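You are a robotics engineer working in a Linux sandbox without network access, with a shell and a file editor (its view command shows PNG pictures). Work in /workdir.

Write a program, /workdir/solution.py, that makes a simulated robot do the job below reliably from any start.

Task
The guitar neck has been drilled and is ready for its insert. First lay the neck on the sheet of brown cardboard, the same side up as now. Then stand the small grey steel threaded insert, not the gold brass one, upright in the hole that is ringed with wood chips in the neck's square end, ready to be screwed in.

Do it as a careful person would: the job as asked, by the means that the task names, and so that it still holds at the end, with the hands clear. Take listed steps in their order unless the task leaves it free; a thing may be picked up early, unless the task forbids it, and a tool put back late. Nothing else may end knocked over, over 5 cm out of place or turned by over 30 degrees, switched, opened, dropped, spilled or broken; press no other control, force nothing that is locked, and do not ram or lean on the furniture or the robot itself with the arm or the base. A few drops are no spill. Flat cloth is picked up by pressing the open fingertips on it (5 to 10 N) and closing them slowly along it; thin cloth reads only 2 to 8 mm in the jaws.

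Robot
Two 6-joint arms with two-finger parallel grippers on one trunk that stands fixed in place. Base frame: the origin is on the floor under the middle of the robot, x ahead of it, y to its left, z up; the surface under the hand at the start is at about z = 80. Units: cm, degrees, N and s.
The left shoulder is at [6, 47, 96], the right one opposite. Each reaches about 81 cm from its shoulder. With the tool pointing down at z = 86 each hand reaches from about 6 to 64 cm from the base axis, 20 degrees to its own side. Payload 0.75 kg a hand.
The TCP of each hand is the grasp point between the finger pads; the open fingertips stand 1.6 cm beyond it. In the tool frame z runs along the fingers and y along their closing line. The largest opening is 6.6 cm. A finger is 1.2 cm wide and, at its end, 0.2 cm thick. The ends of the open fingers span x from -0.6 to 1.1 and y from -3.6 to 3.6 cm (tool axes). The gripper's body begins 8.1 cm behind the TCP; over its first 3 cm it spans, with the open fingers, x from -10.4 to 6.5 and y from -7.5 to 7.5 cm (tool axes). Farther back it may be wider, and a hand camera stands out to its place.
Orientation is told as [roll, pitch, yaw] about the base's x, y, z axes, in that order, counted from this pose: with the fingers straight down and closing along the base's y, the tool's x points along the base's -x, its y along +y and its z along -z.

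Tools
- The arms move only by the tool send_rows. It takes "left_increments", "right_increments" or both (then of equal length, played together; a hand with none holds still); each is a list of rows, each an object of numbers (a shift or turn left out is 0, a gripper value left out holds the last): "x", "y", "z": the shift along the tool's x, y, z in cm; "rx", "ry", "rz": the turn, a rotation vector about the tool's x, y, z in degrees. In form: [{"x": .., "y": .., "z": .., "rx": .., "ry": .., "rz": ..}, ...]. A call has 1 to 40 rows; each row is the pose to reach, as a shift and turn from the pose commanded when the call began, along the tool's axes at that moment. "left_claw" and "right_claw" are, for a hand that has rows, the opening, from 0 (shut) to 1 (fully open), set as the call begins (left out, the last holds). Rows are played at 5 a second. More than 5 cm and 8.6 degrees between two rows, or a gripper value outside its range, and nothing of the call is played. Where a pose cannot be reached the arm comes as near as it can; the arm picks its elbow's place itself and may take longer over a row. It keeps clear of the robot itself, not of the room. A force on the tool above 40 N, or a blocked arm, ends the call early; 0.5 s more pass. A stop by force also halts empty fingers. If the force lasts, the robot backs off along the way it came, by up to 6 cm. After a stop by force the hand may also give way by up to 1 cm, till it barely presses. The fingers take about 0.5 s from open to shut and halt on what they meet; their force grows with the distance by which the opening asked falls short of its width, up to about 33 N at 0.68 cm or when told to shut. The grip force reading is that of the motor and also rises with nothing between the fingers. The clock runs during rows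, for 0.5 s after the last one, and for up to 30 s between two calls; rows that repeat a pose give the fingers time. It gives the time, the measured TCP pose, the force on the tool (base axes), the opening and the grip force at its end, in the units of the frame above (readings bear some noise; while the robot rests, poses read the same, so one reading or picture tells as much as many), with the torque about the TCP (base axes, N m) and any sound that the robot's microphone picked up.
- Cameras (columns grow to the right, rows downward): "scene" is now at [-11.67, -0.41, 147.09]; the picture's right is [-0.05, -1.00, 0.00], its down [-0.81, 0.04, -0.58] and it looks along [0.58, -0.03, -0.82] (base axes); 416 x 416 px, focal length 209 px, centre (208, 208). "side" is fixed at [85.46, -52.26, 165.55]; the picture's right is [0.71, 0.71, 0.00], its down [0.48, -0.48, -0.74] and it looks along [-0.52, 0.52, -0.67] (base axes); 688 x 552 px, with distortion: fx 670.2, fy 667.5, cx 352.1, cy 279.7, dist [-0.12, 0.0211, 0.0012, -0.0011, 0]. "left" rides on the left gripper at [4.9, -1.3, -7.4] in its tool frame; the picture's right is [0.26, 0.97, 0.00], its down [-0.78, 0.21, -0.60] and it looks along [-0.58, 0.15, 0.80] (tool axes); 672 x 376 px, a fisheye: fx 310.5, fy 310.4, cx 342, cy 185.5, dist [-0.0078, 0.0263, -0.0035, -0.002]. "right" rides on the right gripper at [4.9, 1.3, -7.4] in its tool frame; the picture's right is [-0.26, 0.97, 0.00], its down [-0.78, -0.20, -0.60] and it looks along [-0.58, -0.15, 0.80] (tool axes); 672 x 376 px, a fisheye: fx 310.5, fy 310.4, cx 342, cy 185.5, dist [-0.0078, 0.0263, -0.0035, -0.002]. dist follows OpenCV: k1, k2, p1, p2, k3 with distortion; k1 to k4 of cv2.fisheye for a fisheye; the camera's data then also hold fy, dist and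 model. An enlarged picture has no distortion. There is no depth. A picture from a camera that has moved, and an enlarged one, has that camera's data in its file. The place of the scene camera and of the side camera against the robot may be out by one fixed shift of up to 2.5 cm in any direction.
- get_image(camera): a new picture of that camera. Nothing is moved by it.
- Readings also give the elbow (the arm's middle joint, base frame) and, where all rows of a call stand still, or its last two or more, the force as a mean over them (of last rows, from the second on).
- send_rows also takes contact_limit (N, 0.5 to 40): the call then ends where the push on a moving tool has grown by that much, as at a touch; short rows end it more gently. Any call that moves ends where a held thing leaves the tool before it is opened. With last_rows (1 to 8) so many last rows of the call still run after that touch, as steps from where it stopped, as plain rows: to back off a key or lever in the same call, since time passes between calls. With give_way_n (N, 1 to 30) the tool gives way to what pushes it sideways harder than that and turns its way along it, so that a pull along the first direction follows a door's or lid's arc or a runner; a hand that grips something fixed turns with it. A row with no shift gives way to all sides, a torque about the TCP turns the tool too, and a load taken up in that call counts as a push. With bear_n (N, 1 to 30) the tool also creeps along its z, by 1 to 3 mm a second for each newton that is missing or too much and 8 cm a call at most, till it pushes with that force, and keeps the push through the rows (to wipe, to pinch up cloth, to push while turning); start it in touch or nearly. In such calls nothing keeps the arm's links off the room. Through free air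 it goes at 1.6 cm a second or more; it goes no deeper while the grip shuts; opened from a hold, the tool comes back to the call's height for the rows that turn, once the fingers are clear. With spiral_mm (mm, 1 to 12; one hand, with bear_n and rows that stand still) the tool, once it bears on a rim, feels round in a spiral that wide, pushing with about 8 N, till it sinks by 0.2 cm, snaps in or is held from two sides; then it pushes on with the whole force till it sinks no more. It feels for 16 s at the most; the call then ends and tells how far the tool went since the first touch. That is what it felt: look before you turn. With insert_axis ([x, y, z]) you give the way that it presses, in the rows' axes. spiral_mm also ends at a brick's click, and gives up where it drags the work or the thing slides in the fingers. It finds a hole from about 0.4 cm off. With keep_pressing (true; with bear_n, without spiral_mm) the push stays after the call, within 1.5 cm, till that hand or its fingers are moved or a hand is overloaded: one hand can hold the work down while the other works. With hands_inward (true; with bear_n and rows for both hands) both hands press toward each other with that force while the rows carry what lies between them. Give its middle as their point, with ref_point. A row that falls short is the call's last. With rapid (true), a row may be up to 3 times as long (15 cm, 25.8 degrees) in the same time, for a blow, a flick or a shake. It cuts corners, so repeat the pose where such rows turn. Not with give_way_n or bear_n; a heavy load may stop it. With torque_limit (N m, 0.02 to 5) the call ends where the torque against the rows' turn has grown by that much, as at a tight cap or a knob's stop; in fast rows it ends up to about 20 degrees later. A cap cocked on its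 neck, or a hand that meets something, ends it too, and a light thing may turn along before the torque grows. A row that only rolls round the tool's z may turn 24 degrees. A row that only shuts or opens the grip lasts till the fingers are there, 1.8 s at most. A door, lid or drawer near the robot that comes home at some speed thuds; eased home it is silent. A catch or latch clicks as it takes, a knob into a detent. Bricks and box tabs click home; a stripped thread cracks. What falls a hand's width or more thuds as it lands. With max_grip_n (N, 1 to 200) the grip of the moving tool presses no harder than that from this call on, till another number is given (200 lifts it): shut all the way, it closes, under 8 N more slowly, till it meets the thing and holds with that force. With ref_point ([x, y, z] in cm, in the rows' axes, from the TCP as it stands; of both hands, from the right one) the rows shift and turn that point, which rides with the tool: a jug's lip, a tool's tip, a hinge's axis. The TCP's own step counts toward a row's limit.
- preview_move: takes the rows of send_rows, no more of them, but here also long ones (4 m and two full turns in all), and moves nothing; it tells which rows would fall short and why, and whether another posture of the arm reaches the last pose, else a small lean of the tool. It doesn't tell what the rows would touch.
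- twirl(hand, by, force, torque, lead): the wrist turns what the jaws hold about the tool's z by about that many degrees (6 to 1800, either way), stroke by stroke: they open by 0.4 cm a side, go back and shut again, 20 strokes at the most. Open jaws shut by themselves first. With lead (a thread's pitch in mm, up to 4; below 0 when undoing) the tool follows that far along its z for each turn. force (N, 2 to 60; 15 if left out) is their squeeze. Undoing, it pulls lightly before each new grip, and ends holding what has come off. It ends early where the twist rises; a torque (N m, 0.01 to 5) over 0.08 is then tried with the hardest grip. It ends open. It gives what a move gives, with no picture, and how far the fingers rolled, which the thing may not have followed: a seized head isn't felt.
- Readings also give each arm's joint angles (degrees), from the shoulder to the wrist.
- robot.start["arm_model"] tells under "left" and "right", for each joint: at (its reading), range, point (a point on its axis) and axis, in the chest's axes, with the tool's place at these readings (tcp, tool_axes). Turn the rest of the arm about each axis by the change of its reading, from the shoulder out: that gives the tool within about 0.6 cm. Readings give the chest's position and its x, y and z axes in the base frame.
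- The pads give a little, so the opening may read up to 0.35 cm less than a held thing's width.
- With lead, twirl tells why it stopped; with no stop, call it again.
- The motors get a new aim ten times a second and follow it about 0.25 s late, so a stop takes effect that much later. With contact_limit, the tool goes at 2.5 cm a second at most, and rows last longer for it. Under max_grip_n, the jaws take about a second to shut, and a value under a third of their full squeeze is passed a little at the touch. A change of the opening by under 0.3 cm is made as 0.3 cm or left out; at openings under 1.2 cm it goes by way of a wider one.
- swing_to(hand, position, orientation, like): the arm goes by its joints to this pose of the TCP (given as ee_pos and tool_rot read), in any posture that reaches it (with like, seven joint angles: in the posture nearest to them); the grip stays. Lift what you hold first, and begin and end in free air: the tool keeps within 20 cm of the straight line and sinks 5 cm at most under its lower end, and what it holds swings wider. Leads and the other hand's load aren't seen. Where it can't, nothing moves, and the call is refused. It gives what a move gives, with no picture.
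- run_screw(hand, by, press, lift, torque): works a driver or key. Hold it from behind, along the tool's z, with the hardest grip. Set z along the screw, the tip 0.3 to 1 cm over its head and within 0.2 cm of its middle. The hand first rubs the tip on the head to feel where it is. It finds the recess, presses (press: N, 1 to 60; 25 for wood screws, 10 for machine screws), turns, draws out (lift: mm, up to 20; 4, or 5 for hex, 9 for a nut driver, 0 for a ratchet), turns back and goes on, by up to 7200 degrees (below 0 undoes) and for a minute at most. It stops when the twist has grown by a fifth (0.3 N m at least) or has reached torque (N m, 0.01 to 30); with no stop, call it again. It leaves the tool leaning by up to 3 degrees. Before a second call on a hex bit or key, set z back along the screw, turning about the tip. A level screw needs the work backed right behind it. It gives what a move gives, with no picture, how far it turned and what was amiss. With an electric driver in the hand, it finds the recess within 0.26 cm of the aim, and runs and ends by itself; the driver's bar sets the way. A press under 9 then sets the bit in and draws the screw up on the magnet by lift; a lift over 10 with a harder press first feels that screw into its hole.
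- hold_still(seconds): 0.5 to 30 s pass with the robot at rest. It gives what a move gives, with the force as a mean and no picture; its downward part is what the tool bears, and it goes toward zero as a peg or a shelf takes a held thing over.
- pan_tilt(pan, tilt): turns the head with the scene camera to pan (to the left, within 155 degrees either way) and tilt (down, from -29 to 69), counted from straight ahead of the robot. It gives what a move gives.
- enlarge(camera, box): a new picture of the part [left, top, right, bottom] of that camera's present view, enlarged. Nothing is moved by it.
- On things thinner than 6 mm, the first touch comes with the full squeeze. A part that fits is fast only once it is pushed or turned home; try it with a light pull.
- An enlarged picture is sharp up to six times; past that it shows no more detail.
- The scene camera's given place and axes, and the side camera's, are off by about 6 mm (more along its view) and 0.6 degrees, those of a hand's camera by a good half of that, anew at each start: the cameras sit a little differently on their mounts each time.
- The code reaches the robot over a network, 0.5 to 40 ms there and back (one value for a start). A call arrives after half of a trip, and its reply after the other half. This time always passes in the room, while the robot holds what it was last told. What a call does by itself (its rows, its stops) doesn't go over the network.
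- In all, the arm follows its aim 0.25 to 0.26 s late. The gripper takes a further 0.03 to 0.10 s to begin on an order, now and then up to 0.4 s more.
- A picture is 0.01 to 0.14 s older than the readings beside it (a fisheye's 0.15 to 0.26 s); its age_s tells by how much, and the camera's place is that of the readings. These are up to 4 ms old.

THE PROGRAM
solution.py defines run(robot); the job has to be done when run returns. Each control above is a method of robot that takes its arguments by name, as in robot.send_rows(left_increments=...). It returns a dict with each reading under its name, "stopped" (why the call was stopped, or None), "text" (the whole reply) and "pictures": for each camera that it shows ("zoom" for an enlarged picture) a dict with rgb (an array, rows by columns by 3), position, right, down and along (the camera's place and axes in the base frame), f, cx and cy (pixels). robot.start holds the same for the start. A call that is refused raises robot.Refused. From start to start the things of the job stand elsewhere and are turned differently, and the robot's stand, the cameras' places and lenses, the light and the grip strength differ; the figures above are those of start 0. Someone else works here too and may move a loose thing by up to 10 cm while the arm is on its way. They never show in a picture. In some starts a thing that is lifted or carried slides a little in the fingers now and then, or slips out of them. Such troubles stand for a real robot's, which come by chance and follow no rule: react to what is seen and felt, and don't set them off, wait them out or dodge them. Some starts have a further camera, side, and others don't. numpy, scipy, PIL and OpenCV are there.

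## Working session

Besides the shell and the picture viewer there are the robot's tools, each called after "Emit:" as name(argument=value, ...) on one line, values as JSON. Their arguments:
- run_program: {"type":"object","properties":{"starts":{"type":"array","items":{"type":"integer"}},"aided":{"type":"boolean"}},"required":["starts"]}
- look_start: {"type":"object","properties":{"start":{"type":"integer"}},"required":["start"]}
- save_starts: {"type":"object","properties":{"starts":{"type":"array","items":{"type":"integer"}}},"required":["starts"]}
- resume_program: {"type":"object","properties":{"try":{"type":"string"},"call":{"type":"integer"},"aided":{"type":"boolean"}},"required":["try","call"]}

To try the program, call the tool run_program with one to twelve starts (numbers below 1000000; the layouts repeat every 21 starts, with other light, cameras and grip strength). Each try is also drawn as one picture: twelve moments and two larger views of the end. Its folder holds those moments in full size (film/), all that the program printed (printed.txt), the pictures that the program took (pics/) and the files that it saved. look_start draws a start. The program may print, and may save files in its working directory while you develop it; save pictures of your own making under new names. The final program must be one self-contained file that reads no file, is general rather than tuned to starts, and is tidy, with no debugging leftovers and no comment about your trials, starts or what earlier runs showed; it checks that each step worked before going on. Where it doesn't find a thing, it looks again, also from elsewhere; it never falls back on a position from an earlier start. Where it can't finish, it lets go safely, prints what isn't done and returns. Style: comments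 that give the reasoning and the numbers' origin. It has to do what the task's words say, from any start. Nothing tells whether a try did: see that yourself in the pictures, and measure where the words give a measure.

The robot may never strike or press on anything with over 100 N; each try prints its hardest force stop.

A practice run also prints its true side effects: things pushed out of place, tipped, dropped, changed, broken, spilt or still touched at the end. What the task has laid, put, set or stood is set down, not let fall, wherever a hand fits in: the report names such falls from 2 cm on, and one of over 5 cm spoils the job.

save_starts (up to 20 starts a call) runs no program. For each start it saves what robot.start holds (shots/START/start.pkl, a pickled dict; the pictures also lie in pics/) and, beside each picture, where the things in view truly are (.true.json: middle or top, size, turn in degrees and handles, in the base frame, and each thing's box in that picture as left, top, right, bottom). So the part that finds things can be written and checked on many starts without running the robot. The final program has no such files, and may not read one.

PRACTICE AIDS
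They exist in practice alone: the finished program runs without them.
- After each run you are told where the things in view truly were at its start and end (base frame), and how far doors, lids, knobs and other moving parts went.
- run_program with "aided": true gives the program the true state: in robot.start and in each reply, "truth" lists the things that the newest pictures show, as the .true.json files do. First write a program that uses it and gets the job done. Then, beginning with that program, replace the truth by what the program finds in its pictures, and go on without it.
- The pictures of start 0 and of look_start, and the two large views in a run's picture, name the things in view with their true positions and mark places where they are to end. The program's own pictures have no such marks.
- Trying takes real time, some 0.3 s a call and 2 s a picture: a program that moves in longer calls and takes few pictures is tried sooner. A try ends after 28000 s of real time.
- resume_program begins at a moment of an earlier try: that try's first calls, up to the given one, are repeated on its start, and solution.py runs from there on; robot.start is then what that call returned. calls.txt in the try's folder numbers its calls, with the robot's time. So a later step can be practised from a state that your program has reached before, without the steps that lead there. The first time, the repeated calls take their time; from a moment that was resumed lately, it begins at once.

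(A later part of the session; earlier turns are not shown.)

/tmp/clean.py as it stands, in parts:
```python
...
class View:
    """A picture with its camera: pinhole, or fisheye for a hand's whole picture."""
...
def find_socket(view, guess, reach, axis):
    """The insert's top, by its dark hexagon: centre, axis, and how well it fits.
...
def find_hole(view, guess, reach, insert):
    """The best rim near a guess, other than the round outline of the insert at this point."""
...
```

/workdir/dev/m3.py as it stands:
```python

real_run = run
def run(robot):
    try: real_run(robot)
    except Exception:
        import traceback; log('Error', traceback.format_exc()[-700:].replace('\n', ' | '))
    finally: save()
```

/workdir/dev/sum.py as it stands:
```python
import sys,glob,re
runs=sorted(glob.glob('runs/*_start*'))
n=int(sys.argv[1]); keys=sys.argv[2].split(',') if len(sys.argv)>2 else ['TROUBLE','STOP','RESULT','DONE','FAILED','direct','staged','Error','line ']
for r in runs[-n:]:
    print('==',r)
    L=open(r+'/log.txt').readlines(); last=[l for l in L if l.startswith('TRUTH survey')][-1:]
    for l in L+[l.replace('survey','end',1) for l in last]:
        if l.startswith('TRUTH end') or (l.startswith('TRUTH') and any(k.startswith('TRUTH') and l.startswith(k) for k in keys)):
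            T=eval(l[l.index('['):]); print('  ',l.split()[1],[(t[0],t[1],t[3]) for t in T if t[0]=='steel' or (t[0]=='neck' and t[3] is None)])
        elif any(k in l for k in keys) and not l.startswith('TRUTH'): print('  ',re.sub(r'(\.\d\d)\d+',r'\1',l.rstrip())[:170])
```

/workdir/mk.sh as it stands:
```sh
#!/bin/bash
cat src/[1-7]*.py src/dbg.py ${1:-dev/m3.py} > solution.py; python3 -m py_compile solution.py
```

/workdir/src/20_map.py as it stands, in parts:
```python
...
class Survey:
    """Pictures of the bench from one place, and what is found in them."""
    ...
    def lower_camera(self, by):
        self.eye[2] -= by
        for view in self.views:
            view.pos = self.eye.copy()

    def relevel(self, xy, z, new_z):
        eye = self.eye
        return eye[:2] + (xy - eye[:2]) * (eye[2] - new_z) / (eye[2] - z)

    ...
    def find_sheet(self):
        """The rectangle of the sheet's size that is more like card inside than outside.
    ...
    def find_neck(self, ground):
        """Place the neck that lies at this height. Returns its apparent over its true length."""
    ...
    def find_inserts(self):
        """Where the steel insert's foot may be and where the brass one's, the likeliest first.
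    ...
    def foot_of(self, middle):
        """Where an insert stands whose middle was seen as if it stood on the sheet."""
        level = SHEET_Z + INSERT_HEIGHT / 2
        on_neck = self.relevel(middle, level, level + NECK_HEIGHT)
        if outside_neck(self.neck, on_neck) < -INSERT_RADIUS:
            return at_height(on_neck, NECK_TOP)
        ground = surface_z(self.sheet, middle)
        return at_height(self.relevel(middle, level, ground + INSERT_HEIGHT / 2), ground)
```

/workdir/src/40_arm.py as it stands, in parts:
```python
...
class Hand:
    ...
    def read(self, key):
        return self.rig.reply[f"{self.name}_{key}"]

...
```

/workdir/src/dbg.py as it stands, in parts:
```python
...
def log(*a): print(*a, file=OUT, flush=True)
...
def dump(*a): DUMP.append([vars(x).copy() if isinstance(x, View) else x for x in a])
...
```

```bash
        hand.move(*self.pose_for(at_height(foot, height), axes), step=1.5)
        # What the readings are off by comes from the arm's joints, and turns with the arm.
        hand.twist = swing @ hand.twist @ swing.T
        if height > foot[2] + 0.3:
            hand.move(*self.pose_for(foot, axes), step=0.5)

    def straighten(self):
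        """Where the insert has tipped in the jaws, tip the hand the other way."""
        foot, axis = self.held()
        if tilt_of(axis) > 2.5:
            self.hand.move(*self.pose_for(foot, tipping(axis).T @ self.hand.pose()[1]))

    def above(self, place, height):
        """Go to a height on the way down to a place, and tell by how much that was missed.

        The way slants a little toward the arm, so that the elbow keeps folding: a joint that
        stops or turns back sticks in its friction, and the hand ends 0.1 to 0.3 aside.
        """
        ahead = unit(at_height(place - self.hand.shoulder, 0.0))
        goal = place + height * UP + 0.15 * max(height, 0) * ahead
        self.hand.move(*self.pose_for(goal), step=0.25)
        return self.held()[0] - goal

    def set_down(self, place):
        """Down in short steps till the ground holds the insert back, and let go."""
        for height in (0.6, -0.1, -0.4, -0.8):
            if self.above(place, height)[2] > 0.13 and height < 0:
                break
        self.let_go()

    def let_go(self):
        """Open, and see how the insert stands."""
        foot, _ = self.held()
        self.rig.release({self.hand: PINCH_OPENING})
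        self.foot = self.axis = None
        return see_insert(self.hand, foot, UP, 0.7)

    def sight_hole(self, hole, reach):
        """The hole and the held insert in one picture, so that the camera's errors cancel."""
        foot, axis = self.held()
        view = self.hand.close_look((hole + foot + INSERT_HEIGHT * axis) / 2, 1.8 + reach)
        foot, axis = self.measure(view)
        found, shown = find_hole(view, view.relevel(hole, NECK_TOP), reach,
                                 foot + INSERT_HEIGHT / 2 * axis)
        dump('hole', view, hole, reach, found, shown, self.held()[0])
        log('hole', found, found - hole, round(float(shown), 2))
        return found if shown > HOLE_FIT else None

    def brush(self, hole, radius):
        """Sweep loose chips off the hole's rim with the insert's foot, just clear of the wood."""
        self.above(hole, 0.4)
        circle = hole + 0.4 * UP + ring(radius, 16)
        self.rig.follow({self.hand: [self.pose_for(spot) for spot in circle]})
        log('brush', self.held()[0] - hole); tell(self.rig, 'brush')

    def aim_at(self, hole, reach):
        """Sight the hole from higher and lower till two close looks agree within 0.1.

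        From under 1.6 the insert hides the hole. While it isn't found, the search widens
        to what the map may be off by, and the chips are swept aside in growing circles.
        """
        last, blanks = None, 0
        for height in (2.2, 1.7, 2.1, 1.6, 2.5, 1.8, 2.5, 1.8, 2.2, 1.7):
            self.above(hole, height)
            found = self.sight_hole(hole, reach)
            if found is not None:
                if last is not None and norm((found - last)[:2]) < 0.1:
                    return (found + last) / 2
                last = found if reach < 1 else None     # a wide look is too coarse to count
                hole, reach = found, 0.4
            elif last is None:
                reach, blanks = 2.2, blanks + 1
                if blanks in (2, 4, 6):
                    self.brush(hole, 0.15 * blanks)
            self.straighten()
        raise Trouble("the hole is not to be seen")

    def seat(self, hole):
        """Steer the insert into the hole's mouth, and return where its foot stands.

        The mouth centres it from up to 0.15 off. It is brought just down to the wood and no
        farther: pressing would bend the wrist outward and drag the neck along. Friction ends
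        each move some 0.07 off, so the descent is repeated till one ends near enough,
        allowing for the mean miss so far.
        """
        misses = [np.zeros(3)] * 2                  # so that the first few don't count in full
        for attempt in range(14):
            hole = self.aim_at(hole, 0.4 if attempt else 2.2)
            tell(self.rig, 'over')
            for height in (0.7, 0.05):
                misses.append(self.above(hole - at_height(np.mean(misses, 0), 0.0), height))
                log('down', height, self.held()[0] - hole)
            miss = self.held()[0] - hole
            if norm(miss[:2]) < 0.09 + 0.005 * attempt and miss[2] < 0.25 + 0.03 * attempt:
                foot, axis = self.let_go()
                log('RESULT', foot - hole, tilt_of(axis)); tell(self.rig, 'open')
                # From 0.2 off it perches on the rim, about 7 degrees askew.
                if norm((foot - hole)[:2]) < 0.16 and tilt_of(axis) < 3:
                    return foot
                self.close(foot, axis)
            self.hand.move(*self.pose_for(self.held()[0] + 1.2 * UP), step=0.3)
        raise Trouble("the insert would not seat")


def move_insert(rig, survey):
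    """Take the steel insert to the hole, or first nearer. Once seated: its place on the neck."""
    hand, first, last, target = plan_insert(rig, survey)
    for other in set(rig.hands) - {hand}:
        other.park()
    pinch, general = Pinch(hand, survey), (hand.twist, hand.offset)
    try:
        pinch.take(survey.steel, first)
        tell(rig, 'taken')
        if on_neck(target):
            pinch.carry(target + 2.2 * UP, last)
            return survey.neck.local(pinch.seat(target))
        pinch.carry(target + 1.4 * UP, last)
        pinch.measure()
        pinch.straighten()
        pinch.set_down(target)
        return None
    except Trouble:
        log('TROUBLE in hand', hand.read('opening')); tell(rig, 'trouble')
        if pinch.foot is not None and pinch.holding():      # back to where it stood
            pinch.carry(survey.steel + 1.4 * UP, first)
            pinch.set_down(survey.steel)
        raise
    finally:
        hand.twist, hand.offset = general           # the insert was a landmark only for this trip
        if hand.shut:
            rig.release({hand: PINCH_OPENING})
        tip, axes = hand.pose()
        hand.move(tip + 3 * UP, axes, step=0.5)


def lookout(hand, spot):
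    """The steepest pose in reach that shows a spot, 14 beyond the fingertips and clear of them."""
    for lean in range(0, 46, 5):
        axes = leaning(-15 * hand.side, lean)
        tip = spot - 14 * axes[:, 2]
        if hand.span(tip, axes) < EASY_SPAN + 2:
            return tip, axes
    return None


def search_by_hand(rig, survey):
    """Where the head doesn't see the steel insert, look from above: behind the neck, then wider."""
    line = survey.neck.world([[along, 0] for along in range(53)])
    for behind, hand in itertools.product((3, -7, 13), rig.hands):
        spot = line[np.argmin(np.abs(line[:, 1] - survey.sheet.origin[1] - 15 * hand.side))]
        spot = at_height(spot + [behind, 0], SHEET_Z)
        pose = lookout(hand, spot)
        if pose is None:
            continue
        hand.grip(FULL_OPENING)
        hand.move(*pose, step=4)
        close = Survey([hand.locate(survey)])
        close.sheet, close.neck = survey.sheet, survey.neck
        for foot in close.find_inserts()[0]:
            log('candidate', foot)
            if norm(foot - spot) < 22:              # farther off, the socket is too small to fit
                with contextlib.suppress(Trouble):
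                    see_insert(hand, foot, UP, 1.2)
                    return foot
        hand.park()
    raise Trouble("the steel insert is not to be seen")
E
cat > src/70_main.py <<'E'


# ---------------------------------------------------------------- the job

ROUNDS = 18                             # an untroubled job takes two or three


class Job:
    """What is done so far, as the latest look shows it."""

    def __init__(self, rig):
        self.rig = rig
        self.laid = False               # whether the neck lies on the sheet
        self.seated_at = None           # where on the neck the hand saw the insert stand
        self.steel = self.brass = None  # where the inserts were last seen

    def done(self):
        return self.laid and self.seated_at is not None

    def look(self):
        survey = self.rig.survey()
        tell(self.rig, 'survey')
        self.laid = survey.neck_on_sheet()
        if survey.brass is None:
            survey.brass = self.brass
        self.brass = survey.brass
        if survey.steel is not None:
            self.steel = survey.steel
            # The hand has seen it seated; the head, good to about 1, must find it nowhere else.
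            if self.seated_at is not None:
                if norm(survey.neck.local(survey.steel) - self.seated_at) > 1.2:
                    self.seated_at = None
        return survey

    def step(self, survey):
        """Do the first thing that isn't done yet."""
        for hand in self.rig.hands:
            if hand.mount is None:
                calibrate(hand, survey)
        if not self.laid:
            survey.steel = self.steel   # a neck that hides it must still be laid clear of it
            lay_neck(self.rig, survey)
            return
        if survey.steel is None:
            survey.steel = search_by_hand(self.rig, survey)
        self.seated_at = move_insert(self.rig, survey)


def run(robot):
    """Look, do a step, and look again. Each step lets go by itself; each look parks the hands."""
    job = Job(Rig(robot))
    for rounds_left in range(ROUNDS, -1, -1):
        try:
            survey = job.look()
            if job.done():
                log('DONE')
                return
            if rounds_left:
                job.step(survey)
        except Trouble as trouble:
            print(f"Looking again: {trouble}.")
            log('TROUBLE', trouble); tell(job.rig, 'trouble')
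            job.rig.look_elsewhere()
    log('FAILED')
    if not job.laid:
        print("Not done: the neck does not lie on the cardboard.")
    if job.seated_at is None:
        print("Not done: the steel insert does not stand in the hole.")
E
sed -i 's/h\.seat/h.mount/' src/dbg.py
python3 dev/final.py /tmp/clean.py; awk 'length>100{print FNR": "$0}' /tmp/clean.py; ./mk.sh; python3 --version
cat > dev/lint.py <<'E'
import ast,sys,builtins,re
src=open(sys.argv[1]).read(); T=ast.parse(src)
defs=[n.name for n in ast.walk(T) if isinstance(n,(ast.FunctionDef,ast.ClassDef))]
stores={n.id for n in ast.walk(T) if isinstance(n,ast.Name) and isinstance(n.ctx,ast.Store)}
args={a.arg for n in ast.walk(T) if isinstance(n,ast.arguments) for a in n.args+n.kwonlyargs+[x for x in (n.vararg,n.kwarg) if x]}
imps={(a.asname or a.name) for n in ast.walk(T) if isinstance(n,(ast.Import,ast.ImportFrom)) for a in n.names}
exc={n.name for n in ast.walk(T) if isinstance(n,ast.ExceptHandler)}
loads={n.id for n in ast.walk(T) if isinstance(n,ast.Name) and isinstance(n.ctx,ast.Load)}
attrs={n.attr for n in ast.walk(T) if isinstance(n,ast.Attribute) and isinstance(n.ctx,ast.Load)}
astore={n.attr for n in ast.walk(T) if isinstance(n,ast.Attribute) and isinstance(n.ctx,ast.Store)}
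print('unused',[d for d in set(defs)|stores|imps if d not in loads|attrs], 'attrs', astore-attrs)
print('undefined',loads-set(defs)-stores-args-imps-exc-set(dir(builtins)))
print('foreign attrs',sorted(attrs-set(defs)-astore))
import symtable
top=symtable.symtable(src,'x','exec'); G={s.get_name() for s in top.get_symbols() if s.is_assigned() or s.is_imported()}
def walk(t):
    for c in t.get_children():
        for s in c.get_symbols():
            if s.is_global() and s.get_name() not in G and not hasattr(builtins,s.get_name()): print('no global',c.get_name(),s.get_name())
            if c.get_type()=='function' and s.is_local() and s.get_name() in G: print('shadow',c.get_name(),s.get_name())
        walk(c)
walk(top)
E
python3 dev/lint.py /tmp/clean.py
```

```text
1586 lines; 0 over 100
Python 3.13.15
unused ['_', 'run', '__init__'] attrs set()
undefined set()
foreign attrs ['BORDER_CONSTANT', 'BORDER_REPLICATE', 'GaussianBlur', 'INTER_LINEAR', 'MORPH_ELLIPSE', 'MORPH_OPEN', 'Refused', 'T', 'TM_CCORR', 'abs', 'angle', 'any', 'append', 'arange', 'arccos', 'arctan', 'arctan2', 'argmax', 'argmin', 'argwhere', 'array', 'as_matrix', 'as_rotvec', 'asarray', 'astype', 'broadcast_to', 'c_', 'clip', 'concatenate', 'connectedComponentsWithStats', 'copy', 'cos', 'degrees', 'diag', 'diff', 'dilate', 'dstack', 'erode', 'float32', 'from_euler', 'from_matrix', 'from_rotvec', 'fromkeys', 'fun', 'get', 'getRotationMatrix2D', 'getStructuringElement', 'gradient', 'hstack', 'inf', 'interp', 'invertAffineTransform', 'items', 'linalg', 'linspace', 'log', 'matchTemplate', 'max', 'maximum', 'mean', 'median', 'meshgrid', 'min', 'minimum', 'morphologyEx', 'moveaxis', 'nonzero', 'ones', 'pairwise', 'percentile', 'pi', 'polyfit', 'pop', 'product', 'r_', 'radians', 'ravel', 'remap', 'reshape', 'roll',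 'round', 'shape', 'sign', 'sin', 'solve', 'sort', 'split', 'sqrt', 'stack', 'start', 'sum', 'suppress', 'svd', 'tanh', 'tolist', 'transpose', 'uint8', 'unravel_index', 'values', 'vstack', 'warpAffine', 'where', 'x', 'zeros', 'zeros_like']
shadow foot_of on_neck
shadow lambda x
shadow find_socket x
shadow axes x
shadow outline x
shadow lambda x
shadow lambda x
shadow misses x
shadow residuals x
shadow __init__ side
shadow map_bench y
```

```bash
cd /workdir; sed -i 's/on_neck = self.relevel(middle/raised = self.relevel(middle/; s/outside_neck(self.neck, on_neck)/outside_neck(self.neck, raised)/; s/at_height(on_neck, NECK_TOP)/at_height(raised, NECK_TOP)/' src/20_map.py; ./mk.sh
cat > dev/eq.py <<'E'
import glob,pickle,numpy as np,types,sys
np.set_printoptions(precision=3,suppress=True,linewidth=200)
def load(d):
    m=types.ModuleType('m'); m.log=lambda *a:None
    exec(''.join(open(f).read() for f in sorted(glob.glob(d+'/[1-6]*.py'))),m.__dict__); return m
A,B=load('dev/src_039'),load('src')
for run in ['037_start2','037_start105','032_start108','034_start104']:
    L=pickle.load(open('runs/%s/log.pkl'%run,'rb'))
    groups=[];cur=None
    for e in L:
        if e['tag']=='scene': cur=[]; groups.append(cur)
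        elif e['tag']=='scene_zoom': cur.append(e['pic'])
    for g in groups[:1]+groups[-2:]:
        out=[]
        for M in (A,B):
            try:
                s=M.Survey([M.View(p) for p in g]); sc=s.find_neck(80); s.lower_camera(1.3); s.find_sheet(); s.find_neck(80.4); st,br=s.find_inserts()
                out.append(np.r_[sc,s.sheet.origin,s.sheet.yaw,s.neck.origin,s.neck.yaw,np.ravel(st),np.ravel(br)])
            except M.Trouble as t: out.append(np.zeros(1))
        print(run,len(out[0]),len(out[1]),np.abs(out[0]-out[1]).max() if len(out[0])==len(out[1]) else out)
    D=pickle.load(open('runs/%s/dump.pkl'%run,'rb'))
    def mk(M,d): v=M.View.__new__(M.View); v.__dict__.update(d); return v
    for d in [d for d in D if d[0]=='hole'][-2:]:
        r=[M.find_hole(mk(M,d[1]),mk(M,d[1]).relevel(d[2],83.1),d[3],d[6]+[0,0,.65]) for M in (A,B)]; print(' hole',np.abs(r[0][0]-r[1][0]).max(),r[0][1],r[1][1])
    for d in [d for d in D if d[0]=='socket'][-2:]:
        r=[M.find_socket(mk(M,d[1]),d[2],d[3],d[4]) for M in (A,B)]; print(' sock',np.abs(r[0][0]-r[1][0]).max(),r[0][2],r[1][2])
E
python3 dev/eq.py
```

```text
037_start2 1 1 0.0
037_start2 16 16 7.105427357601002e-15
037_start2 16 16 7.105427357601002e-15
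 hole 1.716315978228522e-09 0.4666666666666667 0.4666666666666667
 hole 1.0784475534819649e-09 0.4666666666666667 0.4666666666666667
 sock 0.0 0.9724872547662561 0.9724872547662539
 sock 0.0 0.9676946554856225 0.9676946554856225
037_start105 13 13 7.105427357601002e-15
037_start105 13 13 7.105427357601002e-15
037_start105 13 13 3.552713678800501e-15
 hole 2.0040289427925018e-09 0.35 0.35
 hole 1.2286065498301468e-09 0.35833333333333334 0.35833333333333334
 sock 0.0 0.9789864065795157 0.9789864065795162
 sock 0.0 0.9671593064178908 0.9671593064178908
032_start108 22 22 0.0
032_start108 16 16 7.105427357601002e-15
032_start108 16 16 1.4210854715202004e-14
 hole 2.4847679469530703e-10 0.575 0.575
 hole 4.5692161165789e-10 0.5916666666666667 0.5916666666666667
 sock 0.0 0.981382013048632 0.9813820130486313
 sock 0.0 0.9850044021952441 0.9850044021952441
034_start104 13 13 7.105427357601002e-15
034_start104 13 13 1.4210854715202004e-14
034_start104 13 13 7.105427357601002e-15
 hole 8.818261676424299e-10 0.6083333333333333 0.6083333333333333
 hole 3.2689086992832017e-09 0.625 0.625
 sock 0.0 0.9836746019982436 0.983674601998247
 sock 0.0 0.982366457870265 0.982366457870265
```

Emit:
run_program(starts=[200])

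```text
start 200: the program ran to its end; ended at 229 s after 172 calls; force stops 4, the hardest at 40 N; side effects: none; picture: runs/040_start200/film.png
truly, at the start (base frame, cm): guitar neck middle [24.1, -24.3, 81.3], turned -87.0 degrees; cardboard sheet middle [57.0, -4.4, 80.2], turned -93.0 degrees; steel threaded insert middle [66.4, 4.1, 81.0], turned -93.0 degrees; neck heel hole top [22.6, 2.0, 80.9], turned -87.0 degrees; right bench drawer middle [42.2, -18.0, 67.8], slid to 0.0 (shut 0.0, open 34.0); brass threaded insert middle [65.9, -5.9, 81.0], turned -93.0 degrees; left bench drawer middle [42.2, 40.0, 67.8], slid to 0.0 (shut 0.0, open 34.0)
truly, at the end (base frame, cm): guitar neck middle [53.3, -5.2, 81.7], turned -94.0 degrees; cardboard sheet middle [57.0, -4.4, 80.2], turned -93.0 degrees; steel threaded insert middle [54.9, 21.1, 83.7], turned -68.0 degrees; neck heel hole top [55.0, 21.1, 81.3], turned -94.0 degrees; black neck bolt middle [35.0, 60.0, 83.6], turned -90.0 degrees; mahogany trial block middle [35.0, 60.0, 81.4], turned -90.0 degrees; long hex key middle [48.3, 65.0, 81.0], turned -90.0 degrees; vise jaw middle [20.8, 78.0, 85.8], slid to 8.0 (shut 0.0, open 9.0); plywood board middle [62.6, -60.1, 97.8], turned -90.0 degrees; grip mat middle [63.5, -61.5, 97.2], its own corners [[50.2, -41.0, 97.2], [50.2, -81.1, 97.2], [71.0, -82.4, 97.2], [80.0, -41.0, 97.2]], 100% lying open; drill chuck middle [65.0, -60.0, 118.1], turned to 0.0 degrees (shut 0.0, open 360.0); drill press table middle [64.5, -60.6, 95.4], slid to 0.0 (shut 0.0, open 4.0); vise handle middle [12.1, 78.0, 84.0], turned to 7200.0 degrees (shut 0.0, open 8100.0)
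truly, parts that move: right bench drawer slides from 0 (shut) to 340 (open) mm: 0 at the start, 0 to 0 on the way, 0 at the end; left bench drawer slides from 0 (shut) to 340 (open) mm: 0 at the start, 0 to 0 on the way, 0 at the end; drill press switch turns from -25 (shut) to 25 (open) degrees: -25 at the start, -25 to -25 on the way, -25 at the end; drill chuck turns from 0 (shut) to 360 (open) degrees: 0 at the start, 0 to 0 on the way, 0 at the end; quill lock lever turns from 0 (shut) to 70 (open) degrees: 70 at the start, 70 to 70 on the way, 70 at the end; drill press table slides from 0 (shut) to 40 (open) mm: 0 at the start, 0 to 0 on the way, 0 at the end; drill quill slides from 0 (shut) to 60 (open) mm: 0 at the start, 0 to 0 on the way, 0 at the end; vise jaw slides from 0 (shut) to 90 (open) mm: 80 at the start, 80 to 80 on the way, 80 at the end
Looking again: a move was cut short: stopped in row 3 (left hand): the force on the tool passed its limit at 40 N (the readings are from after the stop); the commanded pose is now the measured one.
Looking again: a move was cut short: stopped in row 2 (left hand): the force on the tool passed its limit at 40 N (the readings are from after the stop); the commanded pose is now the measured one.
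Looking again: a move was cut short: stopped in row 3 (left hand): the force on the tool passed its limit at 40 N (the readings are from after the stop); the commanded pose is now the measured one.
Looking again: the steel insert is not where it was expected.
```

```bash
cd /workdir; python3 dev/sum.py 1 TROUBLE,STOP,RESULT,DONE,FAILED,direct,staged,Error,plan,brush
```

```text
== runs/040_start200
   plan 0.74 [54.47 21.39] -93.0 [np.int64(10), np.int64(10)]
   direct 78.94 29.99
   staged 19.80 left 45.99 [47.66 12.85 80.4 ]
   STOP stopped in row 3 (left hand): the force on the tool passed its limit at 40 N (the readings are from after the stop); the commanded pose is now the measured one [('le
   TROUBLE in hand 1.11
   STOP stopped in row 3 (left hand): the force on the tool passed its limit at 40 N (the readings are from after the stop); the commanded pose is now the measured one [('le
   TROUBLE a move was cut short: stopped in row 3 (left hand): the force on the tool passed its limit at 40 N (the readings are from after the stop); the commanded pose is n
   STOP stopped in row 2 (left hand): the force on the tool passed its limit at 40 N (the readings are from after the stop); the commanded pose is now the measured one [('le
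   TROUBLE a move was cut short: stopped in row 2 (left hand): the force on the tool passed its limit at 40 N (the readings are from after the stop); the commanded pose is n
   STOP stopped in row 3 (left hand): the force on the tool passed its limit at 40 N (the readings are from after the stop); the commanded pose is now the measured one [('le
   TROUBLE a move was cut short: stopped in row 3 (left hand): the force on the tool passed its limit at 40 N (the readings are from after the stop); the commanded pose is n
   direct 75.75 29.99
   staged 17.19 left 45.99 [47.66 12.85 80.4 ]
   TROUBLE in hand 3.03
   TROUBLE the steel insert is not where it was expected
   direct 0.0 17.99
   RESULT [-0.06 -0.02 -0.04] 0.35
   DONE
```

```bash
cd /workdir; awk '/^direct/{f=1} f' runs/040_start200/log.txt | cut -c1-260 | head -75
```

```text
direct 78.94283044658684 29.999999999999964
staged 19.801639256928027 left 45.999999999999986 [47.66 12.85 80.4 ]
grip [('left', 3.0, 0.1, array([ 26.2 ,  48.33, 108.32]))]
   left at [64.81  5.06 89.6 ] miss [ 0.12 -0.02 -0.42] [0.15 0.58 0.14] F [-27.6, 18.4, -1.0] 3.0
   left at [65.5   4.44 84.74] miss [-0.07 -0.   -0.28] [-0.16  0.02 -0.27] F [-22.8, 15.7, 4.4] 3.0
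socket [ 0.24 -0.91 -0.02] [ 1.66 -3.24] 0.94 0
   left at [65.59  4.55 82.34] miss [ 0.02  0.1  -0.29] [0.18 0.21 0.  ] F [-29.9, 23.2, 2.2] 3.0
socket [0.1  0.2  0.06] [-0.4  -0.22] 0.98 0
   left at [65.89  4.5  82.39] miss [0.32 0.05 0.66] [-0.27 -0.41 -0.  ] F [18.1, -15.5, -2.1] 3.0
socket [-0.08 -0.06  0.02] [0.44 0.32] 0.97 0
   left at [65.53  4.38 81.05] miss [ 0.04 -0.    0.01] [ 0.01  0.02 -0.02] F [8.1, -5.3, 5.2] 3.0
   left at [65.48  4.38 80.85] miss [-0.05  0.01 -0.2 ] [-0.13 -0.15  0.02] F [30.8, -22.8, -2.2] 3.0
grip [('left', 1.11, 19.2, array([65.37,  4.45, 80.88]))]
socket [0.04 0.   0.  ] [0.35 0.22] 0.99 0
held [0.42 0.03 0.22] 0.40882575969294055
STOP stopped in row 3 (left hand): the force on the tool passed its limit at 40 N (the readings are from after the stop); the commanded pose is now the measured one [('left', array([65.32,  4.5 , 81.68]), 1.11)]
TROUBLE in hand 1.11
STOP stopped in row 3 (left hand): the force on the tool passed its limit at 40 N (the readings are from after the stop); the commanded pose is now the measured one [('left', array([65.19,  4.59, 81.47]), 1.11)]
   left at [65.62  3.72 81.58] miss [-0.   -0.    0.02] [-0.01 -0.   -0.1 ] F [-12.8, 9.1, 0.2] 1.11
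grip [('left', 3.0, 0.1, array([65.61,  3.67, 81.61]))]
   left at [65.6   3.62 84.13] miss [-0.01 -0.05 -0.48] [-0.1   0.22 -0.01] F [2.1, -1.4, -9.9] 3.0
TROUBLE a move was cut short: stopped in row 3 (left hand): the force on the tool passed its limit at 40 N (the readings are from after the stop); the commanded pose is now the measured one
STOP stopped in row 2 (left hand): the force on the tool passed its limit at 40 N (the readings are from after the stop); the commanded pose is now the measured one [('left', array([65.48,  3.68, 85.65]), 3.0)]
TROUBLE a move was cut short: stopped in row 2 (left hand): the force on the tool passed its limit at 40 N (the readings are from after the stop); the commanded pose is now the measured one
STOP stopped in row 3 (left hand): the force on the tool passed its limit at 40 N (the readings are from after the stop); the commanded pose is now the measured one [('left', array([64.85,  4.11, 85.45]), 3.0)]
TROUBLE a move was cut short: stopped in row 3 (left hand): the force on the tool passed its limit at 40 N (the readings are from after the stop); the commanded pose is now the measured one
   left at [62.25  6.01 92.58] miss [ 0.08 -0.05 -1.42] [ 0.36  0.75 -0.06] F [25.8, -20.0, -1.5] 3.0
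survey neck [54.35 21.6 ] -93.89427778064714 sheet [55.66 -3.65] 87.0 steel [65.23  4.83 80.4 ] [64.92 -5.28 80.4 ] 1.0007903440357813
direct 75.75534955969147 29.999999999999993
staged 17.19350719770049 left 45.99999999999999 [47.66 12.85 80.4 ]
grip [('left', 3.0, 0.2, array([ 26.27,  48.34, 108.29]))]
   left at [64.33  5.24 89.85] miss [-0.25 -0.05 -0.17] [0.06 0.27 0.12] F [-25.5, 18.0, -0.2] 3.0
   left at [65.39  4.56 84.82] miss [-0.07 -0.09 -0.2 ] [ 0.11  0.22 -0.01] F [-25.3, 17.0, 3.3] 3.0
socket [ 0.21 -0.91  0.  ] [ 1.55 -3.03] 0.92 0
   left at [65.39  4.69 82.48] miss [-0.07  0.03 -0.15] [ 0.14  0.14 -0.13] F [-30.0, 22.8, 2.5] 3.0
socket [0.01 0.11 0.09] [-0.07 -0.25] 0.98 0
   left at [65.4   4.56 81.53] miss [-0.07 -0.1  -0.19] [ 0.05  0.07 -0.11] F [-3.1, 3.6, 4.2] 3.0
socket [ 0.01 -0.01 -0.03] [0.13 0.03] 0.98 0
   left at [65.33  4.73 80.8 ] miss [-0.14  0.09 -0.19] [ 0.21  0.58 -0.18] F [-26.6, 18.6, 6.0] 3.03
   left at [65.51  4.63 81.22] miss [ 0.18 -0.11  0.42] [-0.21 -0.35  0.01] F [-3.1, 1.8, -0.2] 3.0
grip [('left', 1.11, 19.6, array([65.49,  4.73, 81.11]))]
socket [-0.    0.06  0.03] [ 0.22 -0.18] 0.99 0
held [0.71 0.05 0.28] 0.28492087161800905
   left at [65.45  4.69 84.82] miss [-0.05 -0.04 -0.39] [ 0.18  0.08 -0.25] F [0.1, 0.8, -7.8] 1.11
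   left at [47.99 12.56 85.05] miss [ 0.14 -0.07 -0.16] [-0.03  0.33 -0.11] F [13.1, -12.1, -7.4] 1.14
   left at [47.85 12.43 83.24] miss [-0.   -0.19  0.73] [ 0.1   0.76 -0.57] F [-0.6, -2.9, 4.1] 1.14
socket [ 0.09 -0.07 -0.04] [1.12 0.56] 0.98 0
held [0.66 0.03 0.39] 1.2508067249635024
   left at [47.84 12.45 83.2 ] miss [-0.01 -0.19  1.46] [ 0.05  0.81 -0.54] F [-1.3, 1.3, 3.1] 1.14
   left at [47.79 12.41 83.18] miss [ 0.01 -0.29  2.13] [ 0.07  0.94 -0.52] F [-0.1, -0.9, 0.5] 1.14
   left at [47.5  12.28 84.24] miss [-0.29 -0.14  1.06] [ 0.93  1.93 -0.9 ] F [-2.1, -0.6, -8.4] 1.14
grip [('left', 3.03, 0.2, array([47.58, 12.21, 84.43]))]
socket [ 0.24  0.46 -0.56] [6.76 5.79] 0.1 0
socket [-0.43  0.45  0.28] [18.18 -9.11] 0.22 15
socket [-0.47  0.68 -0.01] [-5.44 19.87] 0.09 -15
socket [-1.24  0.94  0.67] [ 24.25 -15.19] 0.18 30
socket [-0.44  0.67 -0.03] [-5.57 19.66] 0.09 -30
TROUBLE in hand 3.03
   left at [48.07 10.88 90.13] miss [ 0.18 -0.36  2.55] [-0.02  0.95 -0.43] F [-1.2, 2.4, -10.0] 3.03
TROUBLE the steel insert is not where it was expected
   left at [48.1  10.41 96.56] miss [ 0.03 -0.47  2.56] [-0.04  0.95 -0.62] F [-0.2, 0.6, -9.4] 3.03
survey neck [54.02 21.41] -93.66754205284501 sheet [55.51 -3.8 ] 87.5 steel [47.69 12.22 80.4 ] [64.5  -5.43 80.4 ] 1.0089028100729098
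direct 0.0 17.999999999999986
grip [('left', 3.03, 0.1, array([ 26.28,  48.28, 108.29]))]
   left at [47.34 12.32 89.63] miss [-0.09 -0.13 -0.29] [-0.06  0.12  0.3 ] F [-14.4, 13.7, -0.7] 3.03
   left at [47.93 12.19 84.88] miss [ 0.15  0.05 -0.04] [-0.15  0.04  0.01] F [1.1, -0.4, 5.2] 3.03
socket [0.34 0.02 0.03] [ 1.34 -1.97] 0.93 0
   left at [47.71 12.11 82.39] miss [-0.07 -0.04 -0.13] [ 0.16  0.28 -0.08] F [-13.8, 13.6, 2.1] 3.03
socket [-0.02 -0.01  0.12] [0.49 0.03] 0.95 0
   left at [47.81 12.1  81.41] miss [ 0.03 -0.05 -0.21] [-0.17  0.12 -0.04] F [-0.4, -0.6, 4.2] 3.03
socket [-0.06  0.01  0.01] [0.14 0.26] 0.96 0
   left at [47.75 12.   80.83] miss [ 0.03 -0.15 -0.1 ] [-0.31  0.11  0.04] F [4.8, -3.8, 6.1] 3.03
   left at [47.75 11.99 80.8 ] miss [ 0.   -0.01 -0.03] [ 0.07 -0.06  0.03] F [-5.4, 4.7, -1.6] 3.03
grip [('left', 1.14, 19.9, array([47.82, 11.93, 80.88]))]
socket [ 0.1  -0.04  0.07] [-0.1  -0.02] 0.97 0
```

View /workdir/runs/040_start200/film.png

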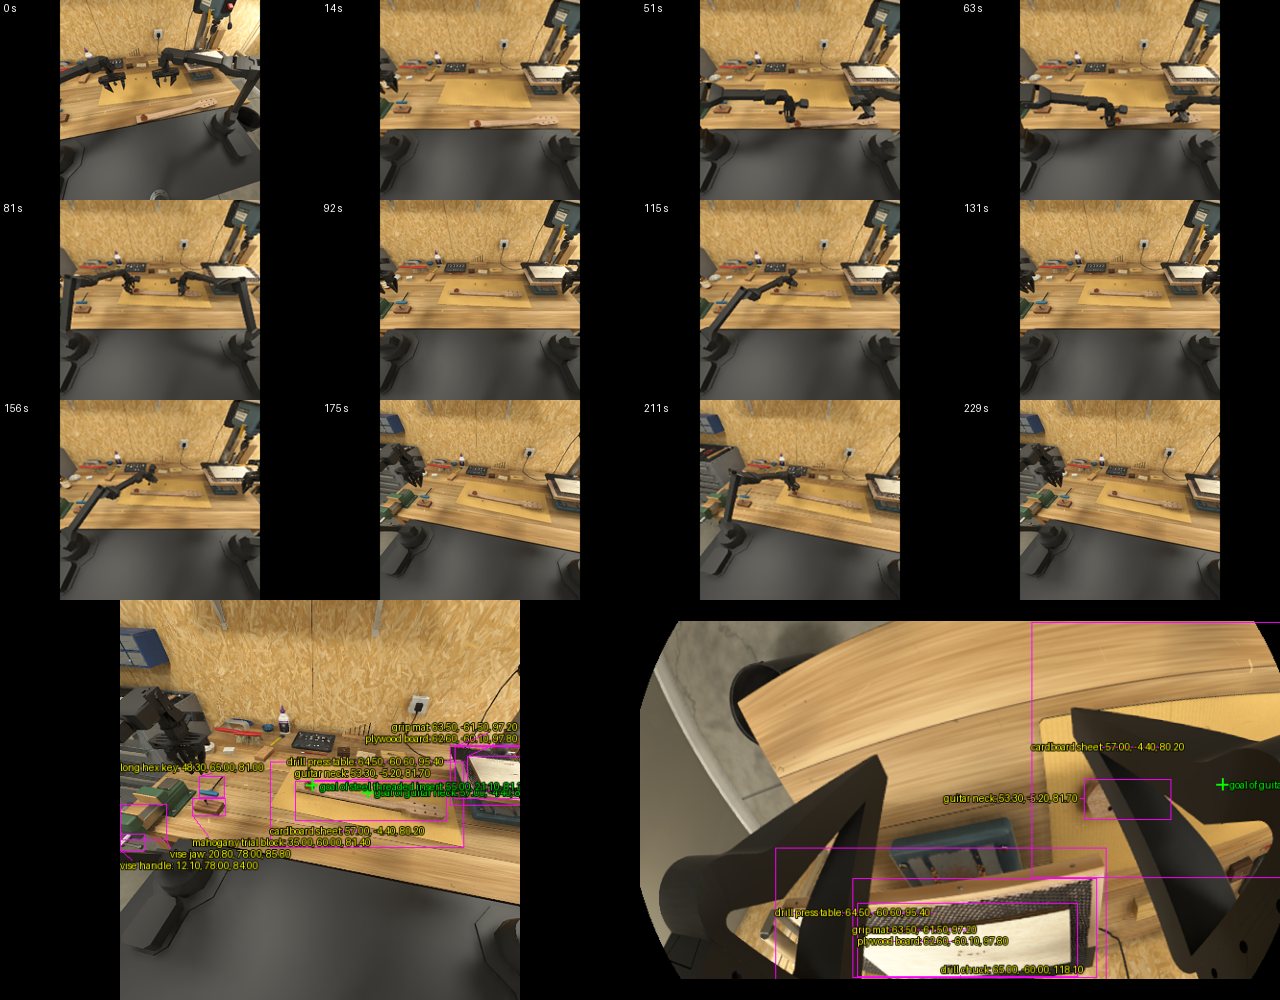

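```bash
cd /workdir; python3 - <<'E'
import pickle,numpy as np
np.set_printoptions(precision=1,suppress=True,linewidth=200)
S=pickle.load(open('shots/2/start.pkl','rb'))
for k,v in S['arm_model']['left'].items(): print(k,v)
print(S['arm_model']['right']['range'])
L=pickle.load(open('runs/040_start200/log.pkl','rb'))
for e in L:
    if e['tag']=='left_zoom': print(e['r']['time_s'],e['r']['left_ee_pos'],e['r']['left_joint angles'],e['r']['left_elbow'])
print(L[-1]['r'].keys())
E
sed -n 118,140p runs/040_start200/calls.txt | cut -c1-200; cat runs/040_start200/printed.txt | cut -c1-100
```

```text
at [20.93, 1.03, 0.0, 98.68, -0.03, 80.95, 20.8]
range [[-175.0, 175.0], [-104.0, 70.0], [0.0, 0.0], [2.0, 178.0], [-175.0, 175.0], [-105.0, 126.0], [-175.0, 175.0]]
point [[6.0, 47.0, -4.8], [6.0, 47.0, 0.0], [6.0, 47.0, 0.0], [12.07, 44.68, 29.89], [30.48, 37.64, 26.52], [39.69, 34.12, 24.83], [39.57, 34.17, 14.36]]
axis [[0.0, 0.0, -1.0], [0.3572, 0.934, 0.0], [0.0, 0.0, 0.0], [0.3572, 0.934, 0.0], [-0.9207, 0.3521, 0.1686], [0.3573, 0.934, 0.0005], [0.0106, -0.0046, 0.9999]]
slides [False, False, False, False, False, False, False]
tcp [39.48, 34.21, 4.86]
tool_axes [[-1.0, 0.0014, 0.0098], [0.0015, 1.0, 0.0046], [-0.0098, 0.0046, -0.9999]]
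[[-175.0, 175.0], [-104.0, 70.0], [0.0, 0.0], [2.0, 178.0], [-175.0, 175.0], [-105.0, 126.0], [-175.0, 175.0]]
106.5 [65.14, 4.62, 85.81] [35.2, 58.9, 0.0, 45.2, 3.5, 27.7, -9.8] [29.5, 30.4, 106.4]
107.8 [65.61, 3.55, 83.49] [36.4, 67.4, 0.0, 31.0, -1.8, 36.7, -5.4] [30.09, 29.19, 102.01]
109.1 [65.98, 3.71, 83.58] [36.1, 67.4, 0.0, 31.4, -2.0, 35.3, -5.8] [30.19, 29.29, 102.02]
115.0 [65.48, 3.65, 82.08] [36.4, 67.5, 0.0, 33.7, -2.2, 33.6, -5.2] [30.1, 29.2, 102.0]
145.2 [65.04, 4.73, 85.89] [35.3, 58.4, 0.0, 45.9, 2.5, 27.7, -8.5] [29.4, 30.4, 106.6]
146.6 [65.37, 3.7, 83.64] [36.4, 65.6, 0.0, 34.5, -1.7, 34.7, -5.4] [30.0, 29.33, 103.0]
148.1 [65.38, 3.67, 82.79] [36.5, 66.3, 0.0, 34.8, -2.3, 33.7, -5.0] [30.0, 29.31, 102.58]
153.4 [65.49, 3.84, 82.37] [36.2, 67.1, 0.0, 33.9, -1.5, 34.2, -6.0] [30.21, 29.3, 102.21]
160.9 [47.9, 11.6, 84.51] [40.5, 28.0, 0.0, 106.2, -32.8, 1.5, 25.9] [20.71, 34.4, 119.72]
166.4 [47.69, 11.38, 85.73] [40.4, 26.5, 0.0, 104.6, 2.7, 6.3, -9.6] [20.31, 34.89, 120.21]
188.6 [48.23, 11.91, 86.22] [40.6, 32.4, 0.0, 83.7, -3.3, 43.8, -2.9] [22.0, 33.31, 118.2]
190.0 [48.47, 11.67, 83.77] [41.0, 36.4, 0.0, 81.1, -4.7, 45.1, -1.9] [23.1, 32.2, 116.59]
191.5 [48.56, 11.66, 82.91] [40.7, 37.4, 0.0, 81.1, -4.1, 44.2, -2.2] [23.39, 31.99, 116.2]
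196.6 [48.57, 11.49, 82.38] [40.9, 38.0, 0.0, 81.1, -4.1, 43.3, -2.0] [23.51, 31.89, 115.98]
203.0 [55.19, 20.61, 87.21] [29.3, 34.6, 0.0, 77.0, -4.0, 51.0, -2.5] [25.09, 36.31, 117.3]
204.6 [55.24, 20.41, 86.72] [29.5, 35.3, 0.0, 76.9, -4.0, 50.5, -2.3] [25.3, 36.11, 117.1]
206.0 [55.4, 20.52, 87.06] [29.3, 35.0, 0.0, 76.7, -4.0, 50.6, -2.2] [25.3, 36.21, 117.19]
212.9 [55.29, 20.6, 87.15] [29.3, 34.9, 0.0, 76.7, -4.1, 51.1, -2.7] [25.19, 36.19, 117.2]
214.3 [55.34, 20.48, 86.64] [29.4, 35.3, 0.0, 77.1, -4.1, 50.1, -2.5] [25.31, 36.1, 117.09]
220.6 [54.97, 20.6, 85.06] [29.4, 36.0, 0.0, 79.0, -4.2, 47.6, -2.0] [25.59, 36.02, 116.8]
dict_keys(['stopped', 'time_s', 'left_ee_pos', 'left_tool_rot', 'left_wrist_force', 'left_mean force', 'left_moment', 'left_opening', 'left_grasp_force', 'left_joint angles', 'left_elbow', 'right_ee_pos', 'right_tool_rot', 'right_wrist_force', 'right_mean force', 'right_moment', 'right_opening', 'right_grasp_force', 'right_joint angles', 'right_elbow', 'chest position', 'chest axes', 'head pan, tilt', 'stops so far'])
118 174.9 s enlarge
119 174.9 s enlarge
120 174.9 s enlarge
121 174.9 s enlarge
122 174.9 s enlarge
123 175.0 s enlarge
124 175.0 s enlarge
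125 175.0 s enlarge
126 183.8 s send_rows
127 187.0 s send_rows
128 188.6 s send_rows
129 188.6 s enlarge
130 190.0 s send_rows
131 190.0 s enlarge
132 191.5 s send_rows
133 191.5 s enlarge
134 192.8 s send_rows
135 193.7 s send_rows
136 196.6 s send_rows
137 196.6 s enlarge
138 199.5 s send_rows
139 201.9 s send_rows
140 203.0 s send_rows
Looking again: a move was cut short: stopped in row 3 (left hand): the force on the tool passed its 
Looking again: a move was cut short: stopped in row 2 (left hand): the force on the tool passed its 
Looking again: a move was cut short: stopped in row 3 (left hand): the force on the tool passed its 
Looking again: the steel insert is not where it was expected.
```

```bash
cd /workdir; python3 - <<'E'
import pickle,glob,numpy as np,json
np.set_printoptions(precision=1,suppress=True,linewidth=200)
out=[]
for f in sorted(glob.glob('runs/0[34]*/log.pkl'))[-36:]:
    L=pickle.load(open(f,'rb')); k=[]; e5=[]; el=[]
    for e in L:
        for h in ('left','right'):
            if e['tag'].startswith(h):
                J=e['r'][h+'_joint angles']; F=np.array(e['r'][h+'_wrist_force'])
                k.append(np.hypot(*F[:2])*np.sin(np.radians(J[3]/2))); e5.append(J[5]); el.append(J[3])
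    if k: out.append('%s k%.1f el%.0f w%.0f'%(f[5:-8].replace('start',''),max(k),min(el),min(e5)))
for i in range(0,len(out),4): print(' | '.join(o.ljust(26) for o in out[i:i+4]))
for s in range(21):
    T={t['name']:t for t in (lambda j:j if isinstance(j,list) else j['things'])(json.load(open(sorted(glob.glob('shots/%d/pics/*scene.true.json'%s))[0])))}
    g=lambda n:T[n].get('centre',T[n].get('top'))[:2] if n in T else None
    print(s,'sheet',g('cardboard sheet'),'steel',g('steel threaded insert'),'brass',g('brass threaded insert'),'hole',g('neck heel hole'),'neck',g('guitar neck'))
E
```

```text
030_17 k15.0 el53 w12      | 030_18 k15.0 el56 w-7      | 030_19 k14.0 el60 w44      | 030_20 k13.7 el53 w46     
030_23 k11.8 el55 w46      | 030_33 k11.8 el60 w36      | 030_44 k14.4 el57 w41      | 030_45 k12.3 el60 w24     
031_44 k13.5 el56 w50      | 032_100 k13.4 el58 w40     | 032_101 k12.8 el55 w9      | 032_102 k13.9 el62 w54    
032_103 k12.2 el57 w27     | 032_104 k11.3 el75 w46     | 032_105 k15.0 el59 w38     | 032_106 k11.9 el29 w29    
032_107 k13.4 el58 w45     | 032_108 k13.4 el62 w42     | 032_109 k12.8 el61 w33     | 032_110 k15.8 el42 w32    
032_111 k15.2 el49 w27     | 034_102 k13.3 el58 w-14    | 034_104 k14.1 el56 w39     | 034_111 k16.0 el59 w41    
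035_102 k14.0 el35 w-19    | 035_107 k12.1 el43 w37     | 036_101 k14.3 el55 w8      | 036_107 k13.6 el57 w45    
037_101 k12.1 el55 w8      | 037_105 k13.1 el60 w28     | 037_111 k15.4 el58 w43     | 037_2 k13.7 el56 w38      
038_2 k14.3 el42 w38       | 039_2 k13.9 el64 w47       | 040_200 k14.2 el31 w2     
0 sheet [58.2, 0.2] steel [49.0, -8.6] brass [49.2, 1.4] hole [27.3, 16.8] neck [26.2, -9.5]
1 sheet [62.2, 8.5] steel [53.4, -0.7] brass [53.2, 9.3] hole [36.5, 13.0] neck [36.5, -13.4]
2 sheet [55.6, 5.2] steel [46.9, -4.1] brass [46.6, 5.9] hole [23.7, 13.3] neck [23.9, 39.6]
3 sheet [55.5, 5.5] steel [46.5, -3.5] brass [46.5, 6.5] hole [31.5, 8.0] neck [31.5, -18.4]
4 sheet [56.1, 4.9] steel [64.9, 14.1] brass [65.1, 4.1] hole [31.5, 18.0] neck [31.5, -8.4]
5 sheet [62.3, 5.9] steel [54.3, -4.0] brass [53.2, 5.9] hole [31.0, 5.7] neck [31.5, 32.0]
6 sheet [59.8, 6.2] steel [51.5, -3.5] brass [50.7, 6.5] hole [28.7, -0.9] neck [31.3, -27.1]
7 sheet [55.9, 11.5] steel [64.3, 21.1] brass [64.9, 11.1] hole [28.8, 13.9] neck [28.5, -12.5]
8 sheet [54.0, 8.0] steel [63.0, 17.0] brass [63.0, 7.0] hole [31.2, 18.8] neck [30.6, -7.5]
9 sheet [54.0, 8.0] steel [63.0, 17.0] brass [63.0, 7.0] hole [29.9, 6.6] neck [26.6, -19.5]
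10 sheet [58.3, 0.8] steel [68.2, 8.8] brass [67.2, -1.1] hole [31.5, 3.0] neck [31.5, -23.4]
11 sheet [57.0, -4.4] steel [66.4, 4.1] brass [65.9, -5.8] hole [22.6, 2.0] neck [24.1, -24.3]
12 sheet [55.2, 8.4] steel [45.9, -0.3] brass [46.2, 9.7] hole [31.5, 8.0] neck [31.5, -18.4]
13 sheet [59.5, -3.0] steel [50.9, -12.4] brass [50.5, -2.4] hole [34.5, 1.6] neck [33.3, -24.7]
14 sheet [54.0, 8.0] steel [63.0, 17.0] brass [63.0, 7.0] hole [30.2, 20.2] neck [27.5, -6.0]
15 sheet [54.0, 8.0] steel [63.0, 17.0] brass [63.0, 7.0] hole [29.1, 6.8] neck [26.8, -19.5]
16 sheet [57.7, 6.3] steel [48.6, -2.6] brass [48.7, 7.4] hole [31.5, 8.0] neck [31.5, -18.4]
17 sheet [57.8, 0.4] steel [65.8, 10.3] brass [66.9, 0.3] hole [30.8, -6.0] neck [28.1, 20.2]
18 sheet [61.4, 6.2] steel [70.6, 15.0] brass [70.4, 5.0] hole [29.7, -1.5] neck [32.8, 24.7]
19 sheet [58.7, 6.8] steel [49.4, -1.9] brass [49.7, 8.1] hole [24.2, 7.4] neck [28.0, -18.7]
20 sheet [59.0, 3.5] steel [50.2, -5.7] brass [50.0, 4.3] hole [31.5, 8.0] neck [31.5, -18.4]
```

```bash
cd /workdir; cat > solution.py <<'E'
def run(robot):
    r = robot.swing_to(hand="left", position=[45, 40, 110], orientation=[0, 0, 0])
    rows = [dict(x=-4.0 * (i + 1)) for i in range(8)]
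    r = robot.send_rows(left_increments=rows)
    print({k: v for k, v in r.items() if k not in ('pictures', 'text') and not k.startswith('right')}); print(r['text'][:700])
    r = robot.send_rows(left_increments=[dict(x=0.0)] * 3)
    print(r['left_ee_pos'], r['stopped'], r['text'][:200])
    r = robot.send_rows(left_increments=[dict(x=4.0 * (i + 1)) for i in range(3)] )
    print(r['left_ee_pos'], r['stopped'], r['text'][:200])
    r = robot.preview_move(left_increments=rows); print({k: v for k, v in r.items() if k != 'pictures'})
E
```

```text
(no output)
```

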